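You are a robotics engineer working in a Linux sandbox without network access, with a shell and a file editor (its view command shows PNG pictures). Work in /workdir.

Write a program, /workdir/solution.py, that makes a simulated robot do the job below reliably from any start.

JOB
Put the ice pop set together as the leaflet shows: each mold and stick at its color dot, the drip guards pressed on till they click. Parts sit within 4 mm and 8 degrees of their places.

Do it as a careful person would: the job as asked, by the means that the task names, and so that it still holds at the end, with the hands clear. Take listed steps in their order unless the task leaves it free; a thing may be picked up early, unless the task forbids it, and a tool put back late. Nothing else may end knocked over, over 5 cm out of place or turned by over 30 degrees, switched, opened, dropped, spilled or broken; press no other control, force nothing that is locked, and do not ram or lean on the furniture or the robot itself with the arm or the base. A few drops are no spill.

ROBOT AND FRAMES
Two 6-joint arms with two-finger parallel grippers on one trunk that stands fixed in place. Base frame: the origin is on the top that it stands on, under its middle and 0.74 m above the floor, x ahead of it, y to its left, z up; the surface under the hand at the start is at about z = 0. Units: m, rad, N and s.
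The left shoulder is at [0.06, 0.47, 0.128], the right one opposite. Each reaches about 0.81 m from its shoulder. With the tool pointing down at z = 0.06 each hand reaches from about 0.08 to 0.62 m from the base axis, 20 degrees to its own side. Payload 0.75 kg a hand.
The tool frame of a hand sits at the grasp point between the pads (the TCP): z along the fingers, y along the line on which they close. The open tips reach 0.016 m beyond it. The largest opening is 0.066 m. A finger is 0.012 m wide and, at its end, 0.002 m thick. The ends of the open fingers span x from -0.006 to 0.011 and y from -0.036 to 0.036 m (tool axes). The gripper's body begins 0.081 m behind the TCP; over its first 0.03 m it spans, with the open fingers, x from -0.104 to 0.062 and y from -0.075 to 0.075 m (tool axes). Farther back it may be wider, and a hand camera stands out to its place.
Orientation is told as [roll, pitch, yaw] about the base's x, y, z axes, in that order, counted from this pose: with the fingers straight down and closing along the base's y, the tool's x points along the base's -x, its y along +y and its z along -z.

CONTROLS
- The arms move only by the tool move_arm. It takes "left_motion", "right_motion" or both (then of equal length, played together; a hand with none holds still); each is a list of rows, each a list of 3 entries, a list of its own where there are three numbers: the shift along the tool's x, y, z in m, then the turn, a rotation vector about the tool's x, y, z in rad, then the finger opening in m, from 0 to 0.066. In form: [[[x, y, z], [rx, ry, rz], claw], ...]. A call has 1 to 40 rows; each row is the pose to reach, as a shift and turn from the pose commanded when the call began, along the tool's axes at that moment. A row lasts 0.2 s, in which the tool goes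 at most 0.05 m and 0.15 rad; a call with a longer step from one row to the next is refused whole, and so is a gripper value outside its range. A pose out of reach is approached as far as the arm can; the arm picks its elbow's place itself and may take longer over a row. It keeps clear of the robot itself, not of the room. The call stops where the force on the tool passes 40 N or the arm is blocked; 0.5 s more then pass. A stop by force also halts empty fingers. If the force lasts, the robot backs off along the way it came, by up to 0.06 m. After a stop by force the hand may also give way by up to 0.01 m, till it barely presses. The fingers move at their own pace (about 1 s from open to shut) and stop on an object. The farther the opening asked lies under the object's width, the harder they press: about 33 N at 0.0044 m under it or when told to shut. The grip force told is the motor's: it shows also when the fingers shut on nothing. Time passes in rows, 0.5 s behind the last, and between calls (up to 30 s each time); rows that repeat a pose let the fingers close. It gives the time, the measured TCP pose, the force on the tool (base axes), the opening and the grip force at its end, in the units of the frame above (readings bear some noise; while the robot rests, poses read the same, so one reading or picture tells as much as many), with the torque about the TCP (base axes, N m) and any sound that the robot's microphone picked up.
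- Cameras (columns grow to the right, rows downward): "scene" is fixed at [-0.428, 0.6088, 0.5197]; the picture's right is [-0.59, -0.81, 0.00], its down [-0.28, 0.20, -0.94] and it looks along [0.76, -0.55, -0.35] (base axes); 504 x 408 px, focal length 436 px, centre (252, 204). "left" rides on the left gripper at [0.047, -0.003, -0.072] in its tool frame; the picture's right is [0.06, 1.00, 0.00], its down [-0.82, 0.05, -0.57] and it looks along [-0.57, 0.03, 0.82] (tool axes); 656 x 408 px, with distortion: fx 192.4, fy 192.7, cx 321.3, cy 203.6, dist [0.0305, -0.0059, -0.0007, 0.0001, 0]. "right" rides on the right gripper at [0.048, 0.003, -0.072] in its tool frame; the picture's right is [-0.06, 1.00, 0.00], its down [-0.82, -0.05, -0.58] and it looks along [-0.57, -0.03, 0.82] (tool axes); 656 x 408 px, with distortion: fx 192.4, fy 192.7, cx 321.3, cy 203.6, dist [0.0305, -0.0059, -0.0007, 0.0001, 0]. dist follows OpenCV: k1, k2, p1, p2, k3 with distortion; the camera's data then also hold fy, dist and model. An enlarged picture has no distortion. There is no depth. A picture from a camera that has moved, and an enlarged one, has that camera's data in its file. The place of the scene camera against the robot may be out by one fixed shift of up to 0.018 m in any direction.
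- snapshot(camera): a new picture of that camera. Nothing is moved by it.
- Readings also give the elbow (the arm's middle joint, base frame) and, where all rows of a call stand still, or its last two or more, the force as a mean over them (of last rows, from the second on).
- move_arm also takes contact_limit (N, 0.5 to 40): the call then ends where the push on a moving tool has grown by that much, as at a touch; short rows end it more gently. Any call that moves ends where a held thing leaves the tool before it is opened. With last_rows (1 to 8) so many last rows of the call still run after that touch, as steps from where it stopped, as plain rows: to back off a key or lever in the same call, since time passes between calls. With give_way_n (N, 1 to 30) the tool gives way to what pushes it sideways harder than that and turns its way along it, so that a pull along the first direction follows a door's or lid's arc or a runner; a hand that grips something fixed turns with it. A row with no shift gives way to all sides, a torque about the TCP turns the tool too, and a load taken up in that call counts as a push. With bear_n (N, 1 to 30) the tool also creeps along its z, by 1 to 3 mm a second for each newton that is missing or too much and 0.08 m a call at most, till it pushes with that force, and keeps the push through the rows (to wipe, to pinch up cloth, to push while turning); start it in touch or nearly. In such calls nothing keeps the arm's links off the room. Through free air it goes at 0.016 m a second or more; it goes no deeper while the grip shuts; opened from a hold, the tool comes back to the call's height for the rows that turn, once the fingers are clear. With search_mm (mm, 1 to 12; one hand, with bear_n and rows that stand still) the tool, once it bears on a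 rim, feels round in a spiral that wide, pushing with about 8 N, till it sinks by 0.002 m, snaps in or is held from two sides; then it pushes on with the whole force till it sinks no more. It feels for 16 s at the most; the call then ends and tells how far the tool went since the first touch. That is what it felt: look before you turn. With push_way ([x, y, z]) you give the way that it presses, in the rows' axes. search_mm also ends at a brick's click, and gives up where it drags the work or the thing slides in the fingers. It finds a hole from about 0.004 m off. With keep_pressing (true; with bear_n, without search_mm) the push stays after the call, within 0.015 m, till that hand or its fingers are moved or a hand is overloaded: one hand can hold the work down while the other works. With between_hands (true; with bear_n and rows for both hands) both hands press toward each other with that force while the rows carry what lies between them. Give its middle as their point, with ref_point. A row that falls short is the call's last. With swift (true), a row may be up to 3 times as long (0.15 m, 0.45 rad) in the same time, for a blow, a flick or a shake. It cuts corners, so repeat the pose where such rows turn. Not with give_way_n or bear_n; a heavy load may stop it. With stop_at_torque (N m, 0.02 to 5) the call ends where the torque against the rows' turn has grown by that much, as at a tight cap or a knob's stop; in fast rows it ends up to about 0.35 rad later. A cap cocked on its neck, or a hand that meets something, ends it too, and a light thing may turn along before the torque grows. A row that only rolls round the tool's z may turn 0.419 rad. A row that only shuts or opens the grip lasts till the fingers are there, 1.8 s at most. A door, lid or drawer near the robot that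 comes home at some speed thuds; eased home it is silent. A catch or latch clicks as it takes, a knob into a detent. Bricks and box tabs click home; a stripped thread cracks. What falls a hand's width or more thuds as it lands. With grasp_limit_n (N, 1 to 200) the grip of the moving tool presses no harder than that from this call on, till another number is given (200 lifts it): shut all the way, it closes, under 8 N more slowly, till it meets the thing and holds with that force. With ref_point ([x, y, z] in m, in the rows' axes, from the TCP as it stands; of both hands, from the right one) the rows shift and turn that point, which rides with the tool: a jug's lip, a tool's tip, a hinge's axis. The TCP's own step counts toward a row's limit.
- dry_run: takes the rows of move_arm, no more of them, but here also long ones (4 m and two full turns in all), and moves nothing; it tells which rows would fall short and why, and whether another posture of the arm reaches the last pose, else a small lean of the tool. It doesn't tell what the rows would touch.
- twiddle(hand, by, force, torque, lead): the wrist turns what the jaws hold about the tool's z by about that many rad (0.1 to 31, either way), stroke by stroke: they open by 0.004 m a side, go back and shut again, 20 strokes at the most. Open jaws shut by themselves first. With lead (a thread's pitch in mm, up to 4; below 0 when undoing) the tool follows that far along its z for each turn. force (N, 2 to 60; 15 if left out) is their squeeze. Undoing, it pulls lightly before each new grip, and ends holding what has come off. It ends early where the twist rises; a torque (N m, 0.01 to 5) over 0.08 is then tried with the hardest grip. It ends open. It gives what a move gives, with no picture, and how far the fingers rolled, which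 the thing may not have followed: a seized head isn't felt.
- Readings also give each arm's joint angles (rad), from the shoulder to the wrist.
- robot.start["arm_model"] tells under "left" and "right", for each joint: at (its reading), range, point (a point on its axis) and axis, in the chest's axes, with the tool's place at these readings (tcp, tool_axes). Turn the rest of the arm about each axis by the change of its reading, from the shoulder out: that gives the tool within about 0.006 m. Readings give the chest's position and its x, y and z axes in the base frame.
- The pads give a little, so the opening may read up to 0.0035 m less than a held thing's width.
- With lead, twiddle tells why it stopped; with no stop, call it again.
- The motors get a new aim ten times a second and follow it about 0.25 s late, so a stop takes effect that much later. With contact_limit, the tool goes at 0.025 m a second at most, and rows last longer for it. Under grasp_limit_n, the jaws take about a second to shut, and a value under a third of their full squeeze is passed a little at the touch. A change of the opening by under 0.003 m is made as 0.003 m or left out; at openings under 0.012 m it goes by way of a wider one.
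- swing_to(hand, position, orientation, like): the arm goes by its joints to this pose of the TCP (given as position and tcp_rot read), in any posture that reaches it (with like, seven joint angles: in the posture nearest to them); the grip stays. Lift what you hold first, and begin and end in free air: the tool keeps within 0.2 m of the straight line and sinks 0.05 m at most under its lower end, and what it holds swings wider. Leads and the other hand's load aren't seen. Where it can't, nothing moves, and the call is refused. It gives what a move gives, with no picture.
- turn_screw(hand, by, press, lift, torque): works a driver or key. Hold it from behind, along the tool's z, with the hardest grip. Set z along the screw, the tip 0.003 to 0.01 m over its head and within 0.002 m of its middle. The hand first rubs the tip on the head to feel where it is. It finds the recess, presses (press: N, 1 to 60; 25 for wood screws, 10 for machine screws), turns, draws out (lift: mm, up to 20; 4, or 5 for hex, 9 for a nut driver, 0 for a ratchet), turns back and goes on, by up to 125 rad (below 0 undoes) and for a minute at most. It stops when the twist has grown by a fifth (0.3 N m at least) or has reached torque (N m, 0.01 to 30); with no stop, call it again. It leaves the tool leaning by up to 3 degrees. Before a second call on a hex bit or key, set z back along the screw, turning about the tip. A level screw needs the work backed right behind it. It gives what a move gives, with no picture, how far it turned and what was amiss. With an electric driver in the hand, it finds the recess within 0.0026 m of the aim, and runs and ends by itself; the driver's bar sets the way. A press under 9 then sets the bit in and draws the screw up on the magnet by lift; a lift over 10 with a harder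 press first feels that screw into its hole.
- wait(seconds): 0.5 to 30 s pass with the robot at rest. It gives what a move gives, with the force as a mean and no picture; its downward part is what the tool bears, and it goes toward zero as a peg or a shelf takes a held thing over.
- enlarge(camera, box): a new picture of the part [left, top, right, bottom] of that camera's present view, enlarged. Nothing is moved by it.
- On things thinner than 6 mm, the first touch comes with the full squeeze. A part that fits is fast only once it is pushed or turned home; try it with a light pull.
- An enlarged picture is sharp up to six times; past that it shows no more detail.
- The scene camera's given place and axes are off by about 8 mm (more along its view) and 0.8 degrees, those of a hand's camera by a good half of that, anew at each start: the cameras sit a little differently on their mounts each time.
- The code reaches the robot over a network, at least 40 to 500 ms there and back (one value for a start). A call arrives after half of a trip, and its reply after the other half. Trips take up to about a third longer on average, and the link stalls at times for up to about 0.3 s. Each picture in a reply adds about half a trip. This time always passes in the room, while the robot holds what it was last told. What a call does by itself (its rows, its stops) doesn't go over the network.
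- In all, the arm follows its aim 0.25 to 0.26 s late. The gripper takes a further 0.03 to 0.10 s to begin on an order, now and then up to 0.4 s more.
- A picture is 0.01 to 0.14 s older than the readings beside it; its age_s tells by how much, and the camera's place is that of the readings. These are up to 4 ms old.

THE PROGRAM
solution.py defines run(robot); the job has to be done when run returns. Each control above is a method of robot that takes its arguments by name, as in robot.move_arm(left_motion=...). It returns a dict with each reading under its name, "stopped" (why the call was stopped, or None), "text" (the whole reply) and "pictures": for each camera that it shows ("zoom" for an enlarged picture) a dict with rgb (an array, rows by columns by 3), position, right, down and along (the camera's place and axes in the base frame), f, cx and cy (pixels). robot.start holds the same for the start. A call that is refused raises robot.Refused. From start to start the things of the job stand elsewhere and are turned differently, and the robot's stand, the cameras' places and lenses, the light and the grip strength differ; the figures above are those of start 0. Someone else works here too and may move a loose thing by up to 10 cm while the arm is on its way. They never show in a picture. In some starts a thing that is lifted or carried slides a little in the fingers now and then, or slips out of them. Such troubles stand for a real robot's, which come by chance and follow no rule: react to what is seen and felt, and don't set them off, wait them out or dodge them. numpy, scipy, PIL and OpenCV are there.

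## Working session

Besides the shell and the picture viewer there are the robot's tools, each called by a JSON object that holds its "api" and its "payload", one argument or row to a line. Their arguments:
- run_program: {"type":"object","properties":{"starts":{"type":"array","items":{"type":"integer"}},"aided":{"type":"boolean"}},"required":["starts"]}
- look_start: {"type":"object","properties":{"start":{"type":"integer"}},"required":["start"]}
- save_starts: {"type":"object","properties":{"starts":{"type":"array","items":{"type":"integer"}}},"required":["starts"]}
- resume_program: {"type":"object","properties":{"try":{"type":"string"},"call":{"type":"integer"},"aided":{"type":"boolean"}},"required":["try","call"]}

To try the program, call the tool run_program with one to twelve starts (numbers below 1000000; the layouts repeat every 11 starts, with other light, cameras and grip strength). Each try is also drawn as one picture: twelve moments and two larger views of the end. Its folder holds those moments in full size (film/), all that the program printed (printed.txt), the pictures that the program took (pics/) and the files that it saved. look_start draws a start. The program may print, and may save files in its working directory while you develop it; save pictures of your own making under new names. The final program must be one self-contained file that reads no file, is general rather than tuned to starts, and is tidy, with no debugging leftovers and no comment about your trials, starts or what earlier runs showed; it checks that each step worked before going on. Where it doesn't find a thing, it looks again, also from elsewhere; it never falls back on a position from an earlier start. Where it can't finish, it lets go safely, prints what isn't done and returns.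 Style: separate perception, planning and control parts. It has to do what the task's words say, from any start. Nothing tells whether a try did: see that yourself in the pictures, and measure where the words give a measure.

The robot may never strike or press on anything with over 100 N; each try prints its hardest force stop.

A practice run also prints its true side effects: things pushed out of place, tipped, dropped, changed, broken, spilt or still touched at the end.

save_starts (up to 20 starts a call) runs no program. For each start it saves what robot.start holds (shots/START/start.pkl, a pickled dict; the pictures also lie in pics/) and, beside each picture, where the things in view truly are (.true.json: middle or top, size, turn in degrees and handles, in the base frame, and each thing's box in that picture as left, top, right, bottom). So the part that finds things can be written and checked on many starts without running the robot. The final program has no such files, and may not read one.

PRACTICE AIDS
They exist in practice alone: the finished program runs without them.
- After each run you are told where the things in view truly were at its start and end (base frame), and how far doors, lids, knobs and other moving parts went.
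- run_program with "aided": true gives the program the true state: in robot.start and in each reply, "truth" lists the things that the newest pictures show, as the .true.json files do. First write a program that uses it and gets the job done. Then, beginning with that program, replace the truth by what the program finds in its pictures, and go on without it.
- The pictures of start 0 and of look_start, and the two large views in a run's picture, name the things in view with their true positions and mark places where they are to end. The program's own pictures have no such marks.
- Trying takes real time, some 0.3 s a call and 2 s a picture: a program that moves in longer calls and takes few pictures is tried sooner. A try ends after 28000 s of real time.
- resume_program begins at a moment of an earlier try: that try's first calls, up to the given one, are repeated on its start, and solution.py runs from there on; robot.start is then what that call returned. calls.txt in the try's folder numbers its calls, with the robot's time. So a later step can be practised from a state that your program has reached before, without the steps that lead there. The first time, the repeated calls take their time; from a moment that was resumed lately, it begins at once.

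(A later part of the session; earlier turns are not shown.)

```bash
cd /workdir; cat src/j_job.py
```

```text
# ---------------------------------------------------------------------------------------------------------------------
# The job
# ---------------------------------------------------------------------------------------------------------------------


class Scout:
    """Takes the cameras round to map the table, to calibrate the arms and to find the parts."""

    def __init__(self, arms):
        self.arms, self.scene, self.planner = arms, arms.scene, arms.planner
        self.views = []  # those since something last moved
        self.map_views, self.samples, self.mapping, self.focus, self.lost = [], {}, True, None, {}

    def look(self, arm, box=NEAR_BOX):
        view = arm.look(box)
        self.views.append(view)
        if self.mapping:
            self.map_views.append(view)
        if box == WIDE_BOX:
            self.samples[arm.side] = view
        return view

    def chart(self, finger_margin=1.5 * MM):
        """Draws the map anew, with the colours and the cameras' places as they are now known."""
        for arm in self.arms:
            arm.calibration.palette = Palette([view for view in self.map_views if view.calibration is arm.calibration])
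        for view in self.map_views:
            view.update(finger_margin)
        self.scene.ground = Ground(self.map_views, self.scene.first_seen)

    def choose_homes(self):
        for arm in self.arms:
            self.planner.homes[arm.side] = home_posture(Surroundings(arm.calibration, [], self.scene.ground))

    def map_table(self):
        for arm in self.arms:
            self.look(arm, WIDE_BOX)
        self.chart(5 * MM)
        self.choose_homes()
        for _ in self.survey(list(self.views)):
            self.chart(5 * MM)

    def by_nearness(self, point):
        return sorted(self.arms, key=lambda arm: length(SHOULDER[arm.side] - point))

    def survey(self, views):
        """Adds wide views to these till they cover the table; yields after each."""
        for arm in self.arms if self.focus is None else self.by_nearness(self.focus):
            for _ in range(12):
                around = self.planner.surroundings(arm.side)
                if not self.arms.go_to_any(arm, survey_postures(around, arm.joints(), self.samples[arm.side], views, self.focus)):
                    break
                views.append(self.look(arm, WIDE_BOX))
                yield

    def calibrate(self):
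        """Calibrates both arms on views of the stand, and reads its dots."""
        stand, sightings = self.scene.stand, []
        self.scene.first_seen = [Part(STAND, WHITE, stand.pose)]
        self.chart(5 * MM)
        for arm in self.by_nearness(self.views[-1].camera[:3, 3]):
            postures = calibration_postures(self.planner.surroundings(arm.side), stand.pose, 7)
            while postures:
                postures.sort(key=lambda posture: -np.abs(posture - arm.joints()).max())
                if not self.arms.go_to_any(arm, postures.pop()[None]):
                    continue
                view = self.look(arm)
                view.update(5 * MM)
                fit = sight_stand(view, stand.pose)
                if fit.quality <= 0.65:
                    fit = seek_stand(view, CELLS[length(CELLS - stand.pose[:3, 3]) < 0.1])
                if fit.quality > 0.65:
                    sightings.append(Sighting(view, fit))
                    stand.pose = calibrate([each.calibration for each in self.arms], sightings)
            if sum(sighting.view.calibration is arm.calibration and sighting.misfit < 6 for sighting in sightings) < 4:
                self.lose(stand)
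                raise Trouble("the views of the stand do not agree")
        self.scene.first_seen = [Part(STAND, WHITE, stand.pose)]
        self.chart()
        self.choose_homes()
        self.scene.dots = read_dots(stand.pose, [sighting.view for sighting in sightings])

    def close_views(self, spot, count):
        """So many close views of a spot from different sides, recent ones as far as there are any."""
        views = []
        for view in self.views[::-1]:
            ray = view.camera[:3, 3] - spot
            shown = view.locate(spot + rounded_outline(0.035, 0.035, 0.035, 0, 2))[2].all() and length(ray) < 0.3
            if shown and all(unit(ray) @ unit(other.camera[:3, 3] - spot) < np.cos(22 * DEG) for other in views):
                views.append(view)
        for arm in self.by_nearness(spot):
            while len(views) < count:
                if not self.arms.go_to_any(arm, inspection_postures(self.planner.surroundings(arm.side), arm.joints(), spot, views)):
                    break
                views.append(self.look(arm))
        return views[:max(count, 3)]

    def examine(self, shape, colour, spot):
        """The pose of such a part at a spot, if close views show one."""
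        for count, least in ((2, 0.78), (3, 0.73), (4, 0.68)):
            finder = Finder(shape, colour, self.close_views(spot, count), self.scene.parts)
            spots = finder.spots(self.scene.supports(shape, spot, 0.08))
            if not spots:
                break
            spot = spots[0]
            fit = finder.identify(self.scene.supports(shape), spot)
            if fit.quality > least and fit.agreement > 0.45 and fit.support > 60:
                return fit.pose
            if fit.agreement < 0.4:
                break
        return None

    def find_stand(self):
        """Looks for the stand in the views so far, then from close by, then in a new survey."""
        def seek(spot, views):
            outline = spot + rounded_outline(0.1, 0.1, 0.1, 0)
            views = sorted(views, key=lambda view: length(view.camera[:3, 3] - spot) - view.locate(outline)[2].mean())
            return max((seek_stand(view, self.scene.supports(STAND, spot, 0.1)) for view in views[:2]),
                       key=lambda fit: fit.quality, default=Fit(None))

        if not self.views:
            list(self.survey([]))
        spots = Finder(STAND, WHITE, self.views).spots(self.scene.supports(STAND))[:8]
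        for fit in itertools.chain((seek(spot, self.views) for spot in spots),
                                   (seek(spot, self.close_views(spot, 2)) for spot in spots[:4])):
            if fit.quality > 0.72 and fit.support > 150:
                return self.scene.add(Part(STAND, WHITE, fit.pose))
        self.views = []
        raise Trouble("the stand is nowhere to be seen")

    def find(self, shape, colour, rounds=2):
        """Looks for a part where it was lost, in the recent views and then, round after round, all over the table."""
        if (shape, colour) in self.lost and self.take_in(shape, colour, self.lost.pop((shape, colour))):
            return True
        for round_ in range(rounds + 1):
            if round_:
                self.views = []
            tried = []
            for _ in self.survey([]) if round_ else [None] * bool(self.views):
                for spot in Finder(shape, colour, self.views, self.scene.parts).spots(self.scene.supports(shape))[:3]:
                    if all(length(spot - other) > 0.02 for other in tried):
                        tried.append(spot)
                        if self.take_in(shape, colour, spot):
                            return True
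        return False

    def take_in(self, shape, colour, spot):
        pose = self.examine(shape, colour, spot)
        if pose is not None:
            self.scene.add(Part(shape, colour, pose))
            self.scene.first_seen.append(Part(shape, colour, pose))
        return pose is not None

    def take_stock(self, shapes, rounds):
        """Finds the missing parts of these shapes."""
        missing = [(shape, colour) for shape in shapes for colour in self.scene.missing(shape)]
        if any([self.find(shape, colour, rounds) for shape, colour in missing]):
            self.scene.ground = Ground(self.map_views, self.scene.first_seen)

    def lose(self, part):
        """Forgets a part that is not where it was thought to be, and all views that may show it there."""
        self.scene.forget(part)
        self.views, self.focus = [], part.pose[:3, 3]
        self.lost[part.shape, part.colour] = self.focus

    def confirm(self, part, view, held=()):
        """Refines a part's pose in a view; if it is not there, that is trouble."""
        fit = refit(part, view, [other for other in self.scene.others(part) if other.shape is not STAND] + list(held))
        if fit.quality < 0.55 or fit.filled < 0.4:
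            self.lose(part)
            raise Trouble(f"the {describe(part.shape, part.colour)} is not where it was")
        self.scene.move(part, fit.pose)


class Worker:
    """Picks parts up, sets them down and presses guards home."""

    def __init__(self, arms, scout):
        self.arms, self.scout, self.scene, self.planner = arms, scout, arms.scene, arms.planner

    def pick(self, transfer):
        arm, part = self.arms.by_side[transfer.side], transfer.part
        planned = part.pose
        self.arms.go(arm, arm.calibration.joints(planned @ transfer.grasp @ shift(z=-APPROACH)), opening_for(transfer.width))
        self.scout.confirm(part, arm.look())
        cost = self.planner.pick_costs(arm.side, part, part.pose[None], transfer.width, transfer.grasp[None], 0.0)
        if not sits(part.pose, planned, 5 * MM, 7 * DEG) or np.isinf(cost).all():
            return
        self.scout.views, self.scout.mapping = [], False
        try:
            for gap in (0.03, 0.008, 0.0):
                arm.glide(part.pose @ transfer.grasp @ shift(z=-gap), free=gap > 0)
            arm.grip(0)
            if not 0.7 * transfer.width < arm.read("opening") < transfer.width + 0.003:
                raise Trouble(f"the fingers missed the {describe(part.shape, part.colour)}")
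        except Trouble:
            self.let_go(arm, opening_for(transfer.width))
            self.scout.lose(part)
            raise
        self.scene.forget(part)
        self.arms.carried = transfer
        arm.glide(shift(z=STEPS[part.shape].lift) @ arm.tool(), step=0.005)
        self.check_hold()

    def let_go(self, arm, opening):
        arm.grip(opening)
        arm.glide(arm.tool() @ shift(z=-APPROACH), onward=False)

    def check_hold(self):
        """Notices if the held part has slipped out."""
        transfer = self.arms.carried
        arm = self.arms.by_side[transfer.side]
        if arm.read("opening") < 0.7 * transfer.width:
            self.arms.carried, self.scout.views, self.scout.focus = None, [], arm.tool()[:3, 3]
            raise Trouble(f"the {describe(transfer.part.shape, transfer.part.colour)} slipped out")

    def measure_hold(self, arm, hiders=()):
        """Finds how the part sits in the hand; returns the view."""
        self.check_hold()
        transfer, view = self.arms.carried, arm.look()
        part, tool = transfer.part, arm.calibration.tool(view.joints)
        part.pose = tool @ invert(transfer.grasp)
        fit = fit_in_hand(view, part, tool @ PAD, hiders)
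        if fit.quality < 0.5:
            raise Trouble(f"the {describe(part.shape, part.colour)} does not show well in the hand")
        part.pose, transfer.grasp = fit.pose, invert(fit.pose) @ tool
        return view

    def check_place(self, place, view, part):
        if place.base is None:
            ring = place.pose[:3, 3] * (1, 1, 0) + np.vstack([rounded_outline(r, r, r, 0) for r in (0.02, 0.04)])
            labels = labels_at(view, unexplained(view, [part]), ring)
            if (labels >= RED).sum() > 2:
                self.scene.ground.bare[length(CELLS - place.pose[:3, 3]) < 0.08] = 0
                self.arms.carried.rest = None
                raise Trouble("the place on the table is taken")
        else:
            for base in dict.fromkeys([self.scene.stand, place.base]):
                self.scout.confirm(base, view, [part])

    def unload(self):
        """Brings the held part to its place; if that keeps failing, to a rest on the table."""
        transfer = self.arms.carried
        transfer.attempts += 1
        place = self.planner.place_for(transfer, seat_allowed=transfer.attempts <= 5)
        if place is None or transfer.attempts > 7:
            self.give_up_part()
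        else:
            self.put(place)

    def put(self, place):
        transfer = self.arms.carried
        arm, part, planned = self.arms.by_side[transfer.side], transfer.part, place.pose @ transfer.grasp
        self.arms.go(arm, arm.calibration.joints(lookout(part.shape, place.depth, planned)))
        self.check_place(place, self.measure_hold(arm), part)
        tool, foot = place.pose @ transfer.grasp, shift(z=-part.shape.half[Z])
        if not sits(tool, planned, 8 * MM, 6 * DEG):
            return
        self.scout.views = []
        try:
            arm.line_up(shift(z=place.depth) @ tool, (invert(transfer.grasp) @ foot)[:3, 3])
            self.measure_hold(arm)
            if place.base and length((invert(place.pose) @ part.pose @ foot)[:2, 3] / STEPS[part.shape].leeway) > 1:
                raise Trouble(f"the {describe(part.shape, part.colour)} is not in line")
            arm.lower(tool, place.depth)
            self.measure_hold(arm, self.scene.parts)
            if not sits(part.pose, place.pose, 3 * MM, 5 * DEG):
                raise Trouble(f"the {describe(part.shape, part.colour)} does not sit right")
        except Trouble:
            arm.glide(shift(z=max(tool[Z, 3] + place.depth + HOVER - arm.tool()[Z, 3], 0)) @ arm.tool(), step=0.005)
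            raise
        part.pose, self.arms.carried = shift(z=-place.drop) @ part.pose, None
        self.scene.add(part)
        self.scene.clicked -= {transfer.slot} if part.shape is GUARD and place.base else set()
        self.let_go(arm, opening_for(transfer.width))
        self.scout.confirm(part, arm.look())

    def press(self, slot, handy):
        guard = self.scene.seated(GUARD, slot)
        plan = self.planner.press(guard, handy)
        if plan is None:
            raise Trouble("no hand can press the guard")
        arm, touch = self.arms.by_side[plan[0]], plan[1]
        self.arms.go(arm, arm.calibration.joints(shift(z=APPROACH) @ guard.pose @ touch), PRESS_OPENING)
        view = arm.look()
        for part in (self.scene.stand, guard):
            self.scout.confirm(part, view)
        try:
            for gap in (0.014, 0.004, -0.0005):
                arm.glide(shift(z=gap) @ guard.pose @ touch, free=gap > 0)
            if not arm.press(PRESS_FORCE):
                raise Trouble("the guard did not click")
            self.scene.clicked.add(slot)
        finally:
            arm.glide(shift(z=APPROACH) @ guard.pose @ touch, onward=False)

    def give_up_part(self):
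        """Lowers what is held onto the nearest bare place and lets go of it."""
        transfer = self.arms.carried
        arm = self.arms.by_side[transfer.side]
        tool, load = arm.tool(), Part(transfer.part.shape, WHITE, invert(transfer.grasp)).spheres()
        height = lowest_point(tool, np.vstack([load, hand_spheres(transfer.width)]))
        for spot in self.scene.free_spots(tool[:3, 3], 8):
            low = shift(*(spot[:2] - tool[:2, 3]), -height) @ tool
            if joint_room(arm.calibration.joints(shift(z=np.array([0, 0.05])) @ low)).min() > 0.05:
                self.arms.go(arm, arm.calibration.joints(shift(z=0.05) @ low))
                arm.glide(low, free=False)
                self.arms.carried, self.scout.views, self.scout.focus = None, [], spot
                self.scout.lost[transfer.part.shape, transfer.part.colour] = spot
                return self.let_go(arm, opening_for(transfer.width))
        raise Trouble("there is no place to set the part down")


PRESS_FORCE = 35.0


def describe(shape, colour):
    return f"{COLOUR_NAMES[colour]} {shape.name}" if colour in COLOUR_NAMES else shape.name


class Job:
    """Goes through the leaflet's steps, always on from what is known to be done."""
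    MOST_MOVES, MOST_TROUBLES = 120, 25

    def __init__(self, robot):
        self.arms = Arms(robot)
        self.scene, self.planner = self.arms.scene, self.arms.planner
        self.scout = Scout(self.arms)
        self.worker = Worker(self.arms, self.scout)
        self.mapped, self.checked, self.handy, self.presses = False, False, SIDES[0], [0] * 4

    def unfinished(self, shape):
        return [slot for slot in range(4) if not self.scene.seated(shape, slot)]

    def advance(self):
        """Does the next thing; tells whether there is any point in going on."""
        scene = self.scene
        if not self.mapped:
            self.scout.map_table()
            self.mapped = True
        if scene.stand is None:
            self.scout.find_stand()
        if not scene.dots:
            self.scout.calibrate()
        if self.scout.mapping:
            self.scout.take_stock((MOLD, STICK, GUARD), rounds=0)
        if self.arms.carried:
            self.worker.unload()
            return True
        for slot in range(4):
            if scene.seated(GUARD, slot) and slot not in scene.clicked and self.presses[slot] < 3:
                self.presses[slot] += 1
                self.worker.press(slot, self.handy)
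                return True
        for shape in STEPS:
            if self.unfinished(shape):
                self.checked = False
                self.scout.take_stock([shape], rounds=2)
                transfer = self.planner.next_transfer(shape)
                if transfer is not None:
                    self.handy = transfer.side
                    self.worker.pick(transfer)
                return transfer is not None or not self.unfinished(shape)
        self.checked, checked = True, self.checked
        if not checked:
            self.check_set()
        return not checked

    def check_set(self):
        """Looks the finished set over."""
        view = self.scout.close_views(self.scene.stand.pose[:3, 3] + (0, 0, 0.09), 1)[0]
        for part in [self.scene.stand] + [part for part in self.scene.parts if part.shape is STICK]:
            if view.locate(place_points(part.pose, part.shape.corners))[2].mean() > 0.9:
                self.scout.confirm(part, view)

    def assemble(self):
        for _ in range(self.MOST_MOVES):
            try:
                if self.arms.carried:
                    self.arms.by_side[self.arms.carried.side].grip(0)
                    self.worker.check_hold()
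                if self.planner.troubles >= self.MOST_TROUBLES or not self.advance():
                    break
            except Trouble as trouble:
                print(f"Trouble: {trouble}.")
                self.planner.troubles += 1

    def withdraw(self):
        """Sets down what is still held and takes both hands clear."""
        steps = [self.worker.give_up_part] if self.arms.carried else []
        for step in steps + [lambda arm=arm: self.arms.park(arm) for arm in self.arms if self.planner.homes]:
            try:
                step()
            except Trouble as trouble:
                print(f"Trouble: {trouble}.")

    def shortfalls(self):
        if self.scene.stand is None or not self.scene.dots:
            return ["the stand was not found"]
        names = [COLOUR_NAMES[colour] for colour in self.scene.dots]
        return ([f"no {shape.name} sits at the {names[slot]} dot" for shape in STEPS for slot in self.unfinished(shape)]
                + [f"no click was heard at the {names[slot]} dot" for slot in range(4) if slot not in self.scene.clicked])


def run(robot):
    job = Job(robot)
    job.assemble()
    job.withdraw()
    shortfalls = job.shortfalls()
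    print(f"Not done: {'; '.join(shortfalls)}." if shortfalls else "The ice pop set is put together.")
```

```bash
cd /workdir/dev; cat t46.py; echo ------; cat t44.py; echo -----; cat all.sh; echo ----; cat ../mk.sh; echo ----; cat trace_hooks.py; echo ----; cat x_trace.py; echo; echo -----; cat rl.py
```

```text
import sim,sol as S,numpy as np,sys,traceback,rl,pickle
from sol import *
from plot import grid
s=sim.Sim(int(sys.argv[1])); job=S.Job(s)
old=S.follow_blade
def fb(v,st,pads):
    r=old(v,st,pads)
    if r is None: grid([rl.draw(v,[(STICK,st.pose)],3,(400,900))],1,'/workdir/pics/a.png'); pickle.dump((v,st.pose,st.colour,pads),open('fb.pkl','wb')); print('saved'); sys.exit()
    return r
S.follow_blade=fb
job.assemble()
------
"""in-hand accuracy of sticks in the stand-in"""
import sim,sol as S,numpy as np,sys,rl
from sol import *
from plot import grid
s=sim.Sim(4); rng=np.random.default_rng(0); h='right'; cal=s.cal[h]; cal.palette=Palette(); ims=[]
st=[p for p in s.parts if p.shape is STICK]; g=[p for p in s.parts if p.shape is GUARD][0]; g.pose=shift(.25,-.1,.096); s.stand.pose=shift(.25,-.1,.009)
for w,G,C in GRASPS[STICK]:
  for gi in np.flatnonzero(np.abs(C-C.min())<.3)[::2][:8]:
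    E=[]
    for k in range(6):
        p=st[k%4]; grasp=G[gi]; T=shift(.25,-.1,.085+.068+.022)@turn(Z,np.pi*0)@grasp
        if not joint_room(cal.joints(T))>0: T=shift(.25,-.1,.085+.068+.022)@turn(Z,np.pi)@grasp
        if not joint_room(cal.joints(T))>0: continue
        s.q[h]=cal.joints(T); s.open[h]=w; pads=T@PAD; old=p.pose; f=1 if k<4 else 3
        p.pose=pads@shift(rng.normal(0,.001*f),rng.normal(0,.0004),rng.normal(0,.001*f))@turn(Y,rng.normal(0,.025*f))@invert(pads)@T@invert(grasp)
        v=View(s.enlarge(h,NEAR_BOX)['pictures']['zoom'],cal,s.q[h],w-.001); fit=fit_in_hand(v,Part(STICK,p.colour,T@invert(grasp)),pads,[])
        e=invert(p.pose@shift(z=-.056))@fit.pose@shift(z=-.056); t=to_twist(e); E.append('q%.2f %s %.1f'%(fit.quality,(t[:3]*1000).round(1),np.degrees(length(t[3:5])))); p.pose=old
        if k==0: ims.append(rl.draw(v,[(STICK,fit.pose)],1,(220,408)))
    print(w,round(np.degrees(np.arcsin(-G[gi][2,0]))),' | '.join(E))
grid(ims,6,'/workdir/pics/a.png')
-----
#!/bin/bash
# all.sh tag "options" starts...
export OMP_NUM_THREADS=1 OPENBLAS_NUM_THREADS=1; tag=$1; opt=$2; shift; shift; mkdir -p out
printf '%s\n' "$@" | xargs -P 2 -I{} sh -c "timeout 900 python sim.py {} $opt > out/$tag{}.txt 2>&1"
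for n in "$@"; do echo "== $n"; grep -E "Trouble|RESULT|Not done|Error|SLIPS|MOVED" out/$tag$n.txt | sed 's/np.float64//g' | cut -c1-200 | uniq -c | tail -8; done
----
#!/bin/bash
# traced dev build
cd /workdir; python build.py dev dev/trace_hooks.py dev/x_trace.py "$@"
----
def install(S,clock):
    import numpy as np, time
    G=S if isinstance(S,dict) else vars(S)
    def wrap(owner,name,text):
        old=owner[name] if isinstance(owner,dict) else getattr(owner,name)
        def new(*a,**k):
            t=time.time(); r=old(*a,**k); m=text(r,*a,**k)
            if m: print('%4.0f'%clock()+(' #%d'%(len(G['REC'].log)-1) if 'REC' in G else ''),m,'(%.1fs)'%(time.time()-t) if time.time()-t>1.5 and name not in('calibrate','map_table','lower','press') else '',flush=True)
            return r
        if isinstance(owner,dict): owner[name]=new
        else: setattr(owner,name,new)
    mm=lambda v:' '.join('%.0f'%(1000*x) for x in v); mm1=lambda v:' '.join('%.1f'%(1000*x) for x in v)
    tilt=lambda p:np.degrees(np.arccos(np.clip(p[2,2],-1,1)))
    fq=lambda f:'q%.2f f%.2f a%.2f%s n%.0f'%(f.quality,f.filled,f.agreement,' c%.2f'%f.covered if f.covered else '',f.support)
    d=G['describe']
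    wrap(G['Scout'],'map_table',lambda r,s:'mapped %d views'%len(s.views))
    wrap(G['Finder'],'identify',lambda r,s,sup,spot:'identify %s at %s: %s tilt %.0f %s views %d'%(d(s.shape,s.colour),mm(spot),mm(r.pose[:3,3]),tilt(r.pose),fq(r),len(s.views)))
    wrap(G,'sight_stand',lambda r,*a,**k:'  stand '+fq(r))
    wrap(G,'calibrate',lambda r,c,s:len(s)%7==0 and '  misfits '+' '.join('%.1f'%x.misfit for x in s))
    wrap(G['Planner'],'next_transfer',lambda r,s,shape:r and 'plan %s slot %d %s w%.0f grasp-tilt %.0f cost %.1f %s'%(d(shape,r.part.colour),r.slot,r.side,r.width*1000,180-tilt(r.grasp),r.cost,'via '+mm(r.rest.pose[:3,3]) if r.rest else ''))
    def change(a,b): t=G['to_twist'](G['invert'](a)@b); return mm1(t[:3])+' deg '+' '.join('%.1f'%x for x in np.degrees(t[3:]))
    wrap(G,'fit_in_hand',lambda r,v,p,*a:'  in hand %s d %s'%(fq(r),change(p.pose,r.pose)))
    wrap(G,'refit',lambda r,p,*a,**k:'  refit %s %s d %s'%(d(p.shape,p.colour),fq(r),change(p.pose,r.pose)))
    wrap(G['Arm'],'press',lambda r,s,m:'  press %s %s force %s'%(s.side,r,s.read('wrist_force')))
    wrap(G['Arm'],'grip',lambda r,s,o:None)
    def pack(p): return (p.shape.name,p.colour,p.pose.copy(),p.slot)
    def vpack(v): c=v.calibration; return dict(call=v.call,side=c.side,joints=v.joints,opening=v.opening,errors=c.errors.copy(),table=c.palette.table,white=c.palette.white)
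    def note(kind,r,views,part,known,**k):
        if 'REC' in G: G['REC'].notes.append(dict(kind=kind,pose=r.pose,q=r.quality,views=[vpack(v) for v in views],part=part,known=[pack(p) for p in known],call=len(G['REC'].log)-1,**k))
    wrap(G['Arm'],'look',lambda r,*a,**k:setattr(r,'call',len(G['REC'].log)-1 if 'REC' in G else 0))
    wrap(G,'fit_in_hand',lambda r,v,p,pads,known,*a,**k:note('hand',r,[v],pack(p),known,pads=pads))
    wrap(G,'refit',lambda r,p,v,known,*a,**k:note('refit',r,[v],pack(p),known))
    wrap(G['Finder'],'identify',lambda r,s,sup,spot:note('identify',r,s.views,(s.shape.name,s.colour,G['shift'](*spot),None),s.known,sup=sup[G['length'](sup[:,:2]-spot[:2])<.08]))
----
def _clock():
    for n,k,r in REC.log[::-1]:
        if isinstance(r,dict) and 'clock' in r: return r['clock']
    return 0
_run0=run
def run(robot):
    install(globals(),_clock)
    _run0(robot)

-----
import pickle, numpy as np, cv2, os, glob, sol as S
np.set_printoptions(precision=3,suppress=True,linewidth=170)
def load(run):
    L=pickle.load(open(f'/workdir/runs/{run}/log.pkl','rb'))
    files=sorted((f for f in glob.glob(f'/workdir/runs/{run}/pics/*.png') if not os.path.basename(f).startswith('000_')),key=lambda f:int(os.path.basename(f).split('_')[0])); it=iter(files)
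    for i,(n,k,r) in enumerate(L):
        if isinstance(r,dict):
            for c,p in r.get('pictures',{}).items(): p['file']=f'/workdir/runs/{run}/pics/000_{c}.png' if i==0 else next(it)
    return L
def picture(run,L,i,cam=None):
    ps=L[i][2]['pictures']; cam=cam or list(ps)[0]; p=dict(ps[cam])
    p['rgb']=np.ascontiguousarray(cv2.imread(p['file'])[...,::-1]); return p
def pinhole(p):
    if 'dist' not in p: return p
    K=np.array([[p['f'],0,p['cx']-.5],[0,p['fy'],p['cy']-.5],[0,0,1]]); f=p['f']*1.25
    K2=np.array([[f,0,327.5],[0,f,f*1.02-.5],[0,0,1]])
    m=cv2.initUndistortRectifyMap(K,np.array(p['dist']),None,K2,(656,408),cv2.CV_32FC1)
    q={k:v for k,v in p.items() if k not in('dist','fy')}; q.update(rgb=cv2.remap(p['rgb'],*m,cv2.INTER_CUBIC,borderMode=cv2.BORDER_REPLICATE),f=f,cx=328,cy=f*1.02); return q
from scipy.spatial.transform import Rotation
def readpose(r,h): return S.make_pose(Rotation.from_euler('xyz',r[h+'_tcp_rot']).as_matrix(),r[h+'_position'])@S.POINTING_DOWN
def joints_of(r,h):
    a=S.Arm.__new__(S.Arm); a.side=h; a.link=type('L',(),dict(readings=r)); return a.joints()
def dataset(run,byread=True):
    L=load(run); st=L[0][2]; cal={h:S.Calibration(h,S.invert(readpose(st,h))@S.camera_pose(st['pictures'][h]),S.Palette()) for h in S.SIDES}; V=[]; last=st; truth={}
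    for i,(n,k,r) in enumerate(L):
        if not isinstance(r,dict): continue
        if 'left_position' in r: last=r
        for t in r.get('truth') or []: truth[t['name'],tuple(t['centre'])]=t
        if n in('snapshot','enlarge') and k['camera']!='scene':
            h=k['camera']; p=pinhole(picture(run,L,i)); v=S.View(p,cal[h],joints_of(last,h) if byread else S.solve_joints(h,S.camera_pose(p)@S.invert(cal[h].mount)),last[h+'_opening']); v.zoom=n=='enlarge'; v.index=i; v.side=h; V.append(v)
    return cal,V,list(truth.values())
def draw(v,items,scale=1,crop=None,mask=True):
    im=v.rgb.copy()
    if mask:
        c,_=cv2.findContours(v.free,cv2.RETR_LIST,cv2.CHAIN_APPROX_NONE); cv2.drawContours(im,c,-1,(0,255,255),1)
    im=cv2.resize(im,None,fx=scale,fy=scale,interpolation=cv2.INTER_CUBIC); allu=[]
    for sh,T in items:
        tc=S.invert(v.camera)@T; i,o=sh.edges_seen(S.invert(tc)[:3,3]); u=(v.pixels(S.place_points(tc,sh.points[i]))+.5)*scale-.5; allu.append(u)
        for a in u:
            if np.abs(a).max()<1e4: cv2.circle(im,tuple(np.round(a*16).astype(int)),14,(255,0,255),-1,cv2.LINE_AA,4)
    if crop:
        u=np.vstack(allu); c=((u.min(0)+u.max(0))/2).astype(int); w,h=crop; x=int(np.clip(c[0]-w//2,0,max(0,im.shape[1]-w))); y=int(np.clip(c[1]-h//2,0,max(0,im.shape[0]-h))); im=im[y:y+h,x:x+w]
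    return np.ascontiguousarray(im)
def text(im,t): cv2.putText(im,t,(4,14),0,.45,(0,0,0),3); cv2.putText(im,t,(4,14),0,.45,(255,255,0),1); return im
def calibrated_dataset(run):
    cal,V,truth=dataset(run,False); e=pickle.load(open(f'/workdir/runs/{run}/notes.pkl','rb'))[-1]
    for h in cal: cal[h].adopt(e[h])
    for v in V: v.update()
    return cal,V,truth
LC=np.array([(0,0,0),(40,40,40),(255,0,255),(90,160,130),(170,130,60),(255,255,255),(255,0,0),(255,140,0),(0,255,0),(0,80,255)],np.uint8)
def survey_dataset(run):
    cal,V,truth=dataset(run,False); e,T=pickle.load(open(f'/workdir/dev/cal_{run}.pkl','rb'))
    for h in cal: cal[h].adopt(e[h])
    for v in V: v.update()
    st=[t for t in truth if t['name']=='ice pop stand'][0]
    return cal,V,truth,T,T@S.invert(S.shift(*st['centre'])@S.turn(2,st['yaw']*S.DEG))
def mapimage(scene,scale=3):
    g=scene.ground; im=np.zeros(g.bare.shape+(3,),np.uint8); im[g.inward>0]=(120,120,120); im[g.bare>0]=(90,170,130); im[g.tall<0]=(255,80,80); im[(g.tall<0)&(g.inward<0)]=(90,0,0)
    im[S.cells_under(g.boards,0)]=(190,150,80); im[S.cells_under([b for b in S.FIXED_BLOCKS if b.pose[2,3]<.1],0)]=0
    for p in scene.parts: im[S.cells_under(p.blocks(),0)]=LC[p.colour]
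    return cv2.resize(np.ascontiguousarray(im[::-1,::-1][20:230,30:330]),None,fx=scale,fy=scale,interpolation=cv2.INTER_NEAREST)
def both(v,*a):
    import copy
    w=copy.copy(v); w.rgb=LC[v.labels]; return [draw(v,*a),draw(w,*a)]
class Run:
    """a traced real run: notes with their views and parts, rebuilt with the present code"""
    def __init__(s,run):
        s.run=run=os.path.basename(sorted(glob.glob(f'/workdir/runs/{run}*'))[0]); s.L=load(run); s.notes=pickle.load(open(f'/workdir/runs/{run}/notes.pkl','rb')); st=s.L[0][2]
        s.mount={h:S.invert(readpose(st,h))@S.camera_pose(st['pictures'][h]) for h in S.SIDES}
    def view(s,d):
        pal=S.Palette(); pal.table,pal.white=d['table'],d['white']
        v=S.View(picture(s.run,s.L,d['call']),S.Calibration(d['side'],s.mount[d['side']],pal,d['errors']),d['joints'],d['opening']); v.call=d['call']; return v
    def part(s,p): return S.Part({x.name:x for x in (S.STAND,S.MOLD,S.GUARD,S.STICK)}[p[0]],*p[1:])
    def open(s,n): return [s.view(d) for d in n['views']],s.part(n['part']),[s.part(p) for p in n['known']]
    def at(s,call,kind=None,name=None): return [n for n in s.notes if n['call']==call and kind in(None,n['kind']) and name in(None,n['part'][0])]
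    def truth(s,call,name): return [t for t in s.L[call][2].get('truth') or [] if name in t['name']]
```

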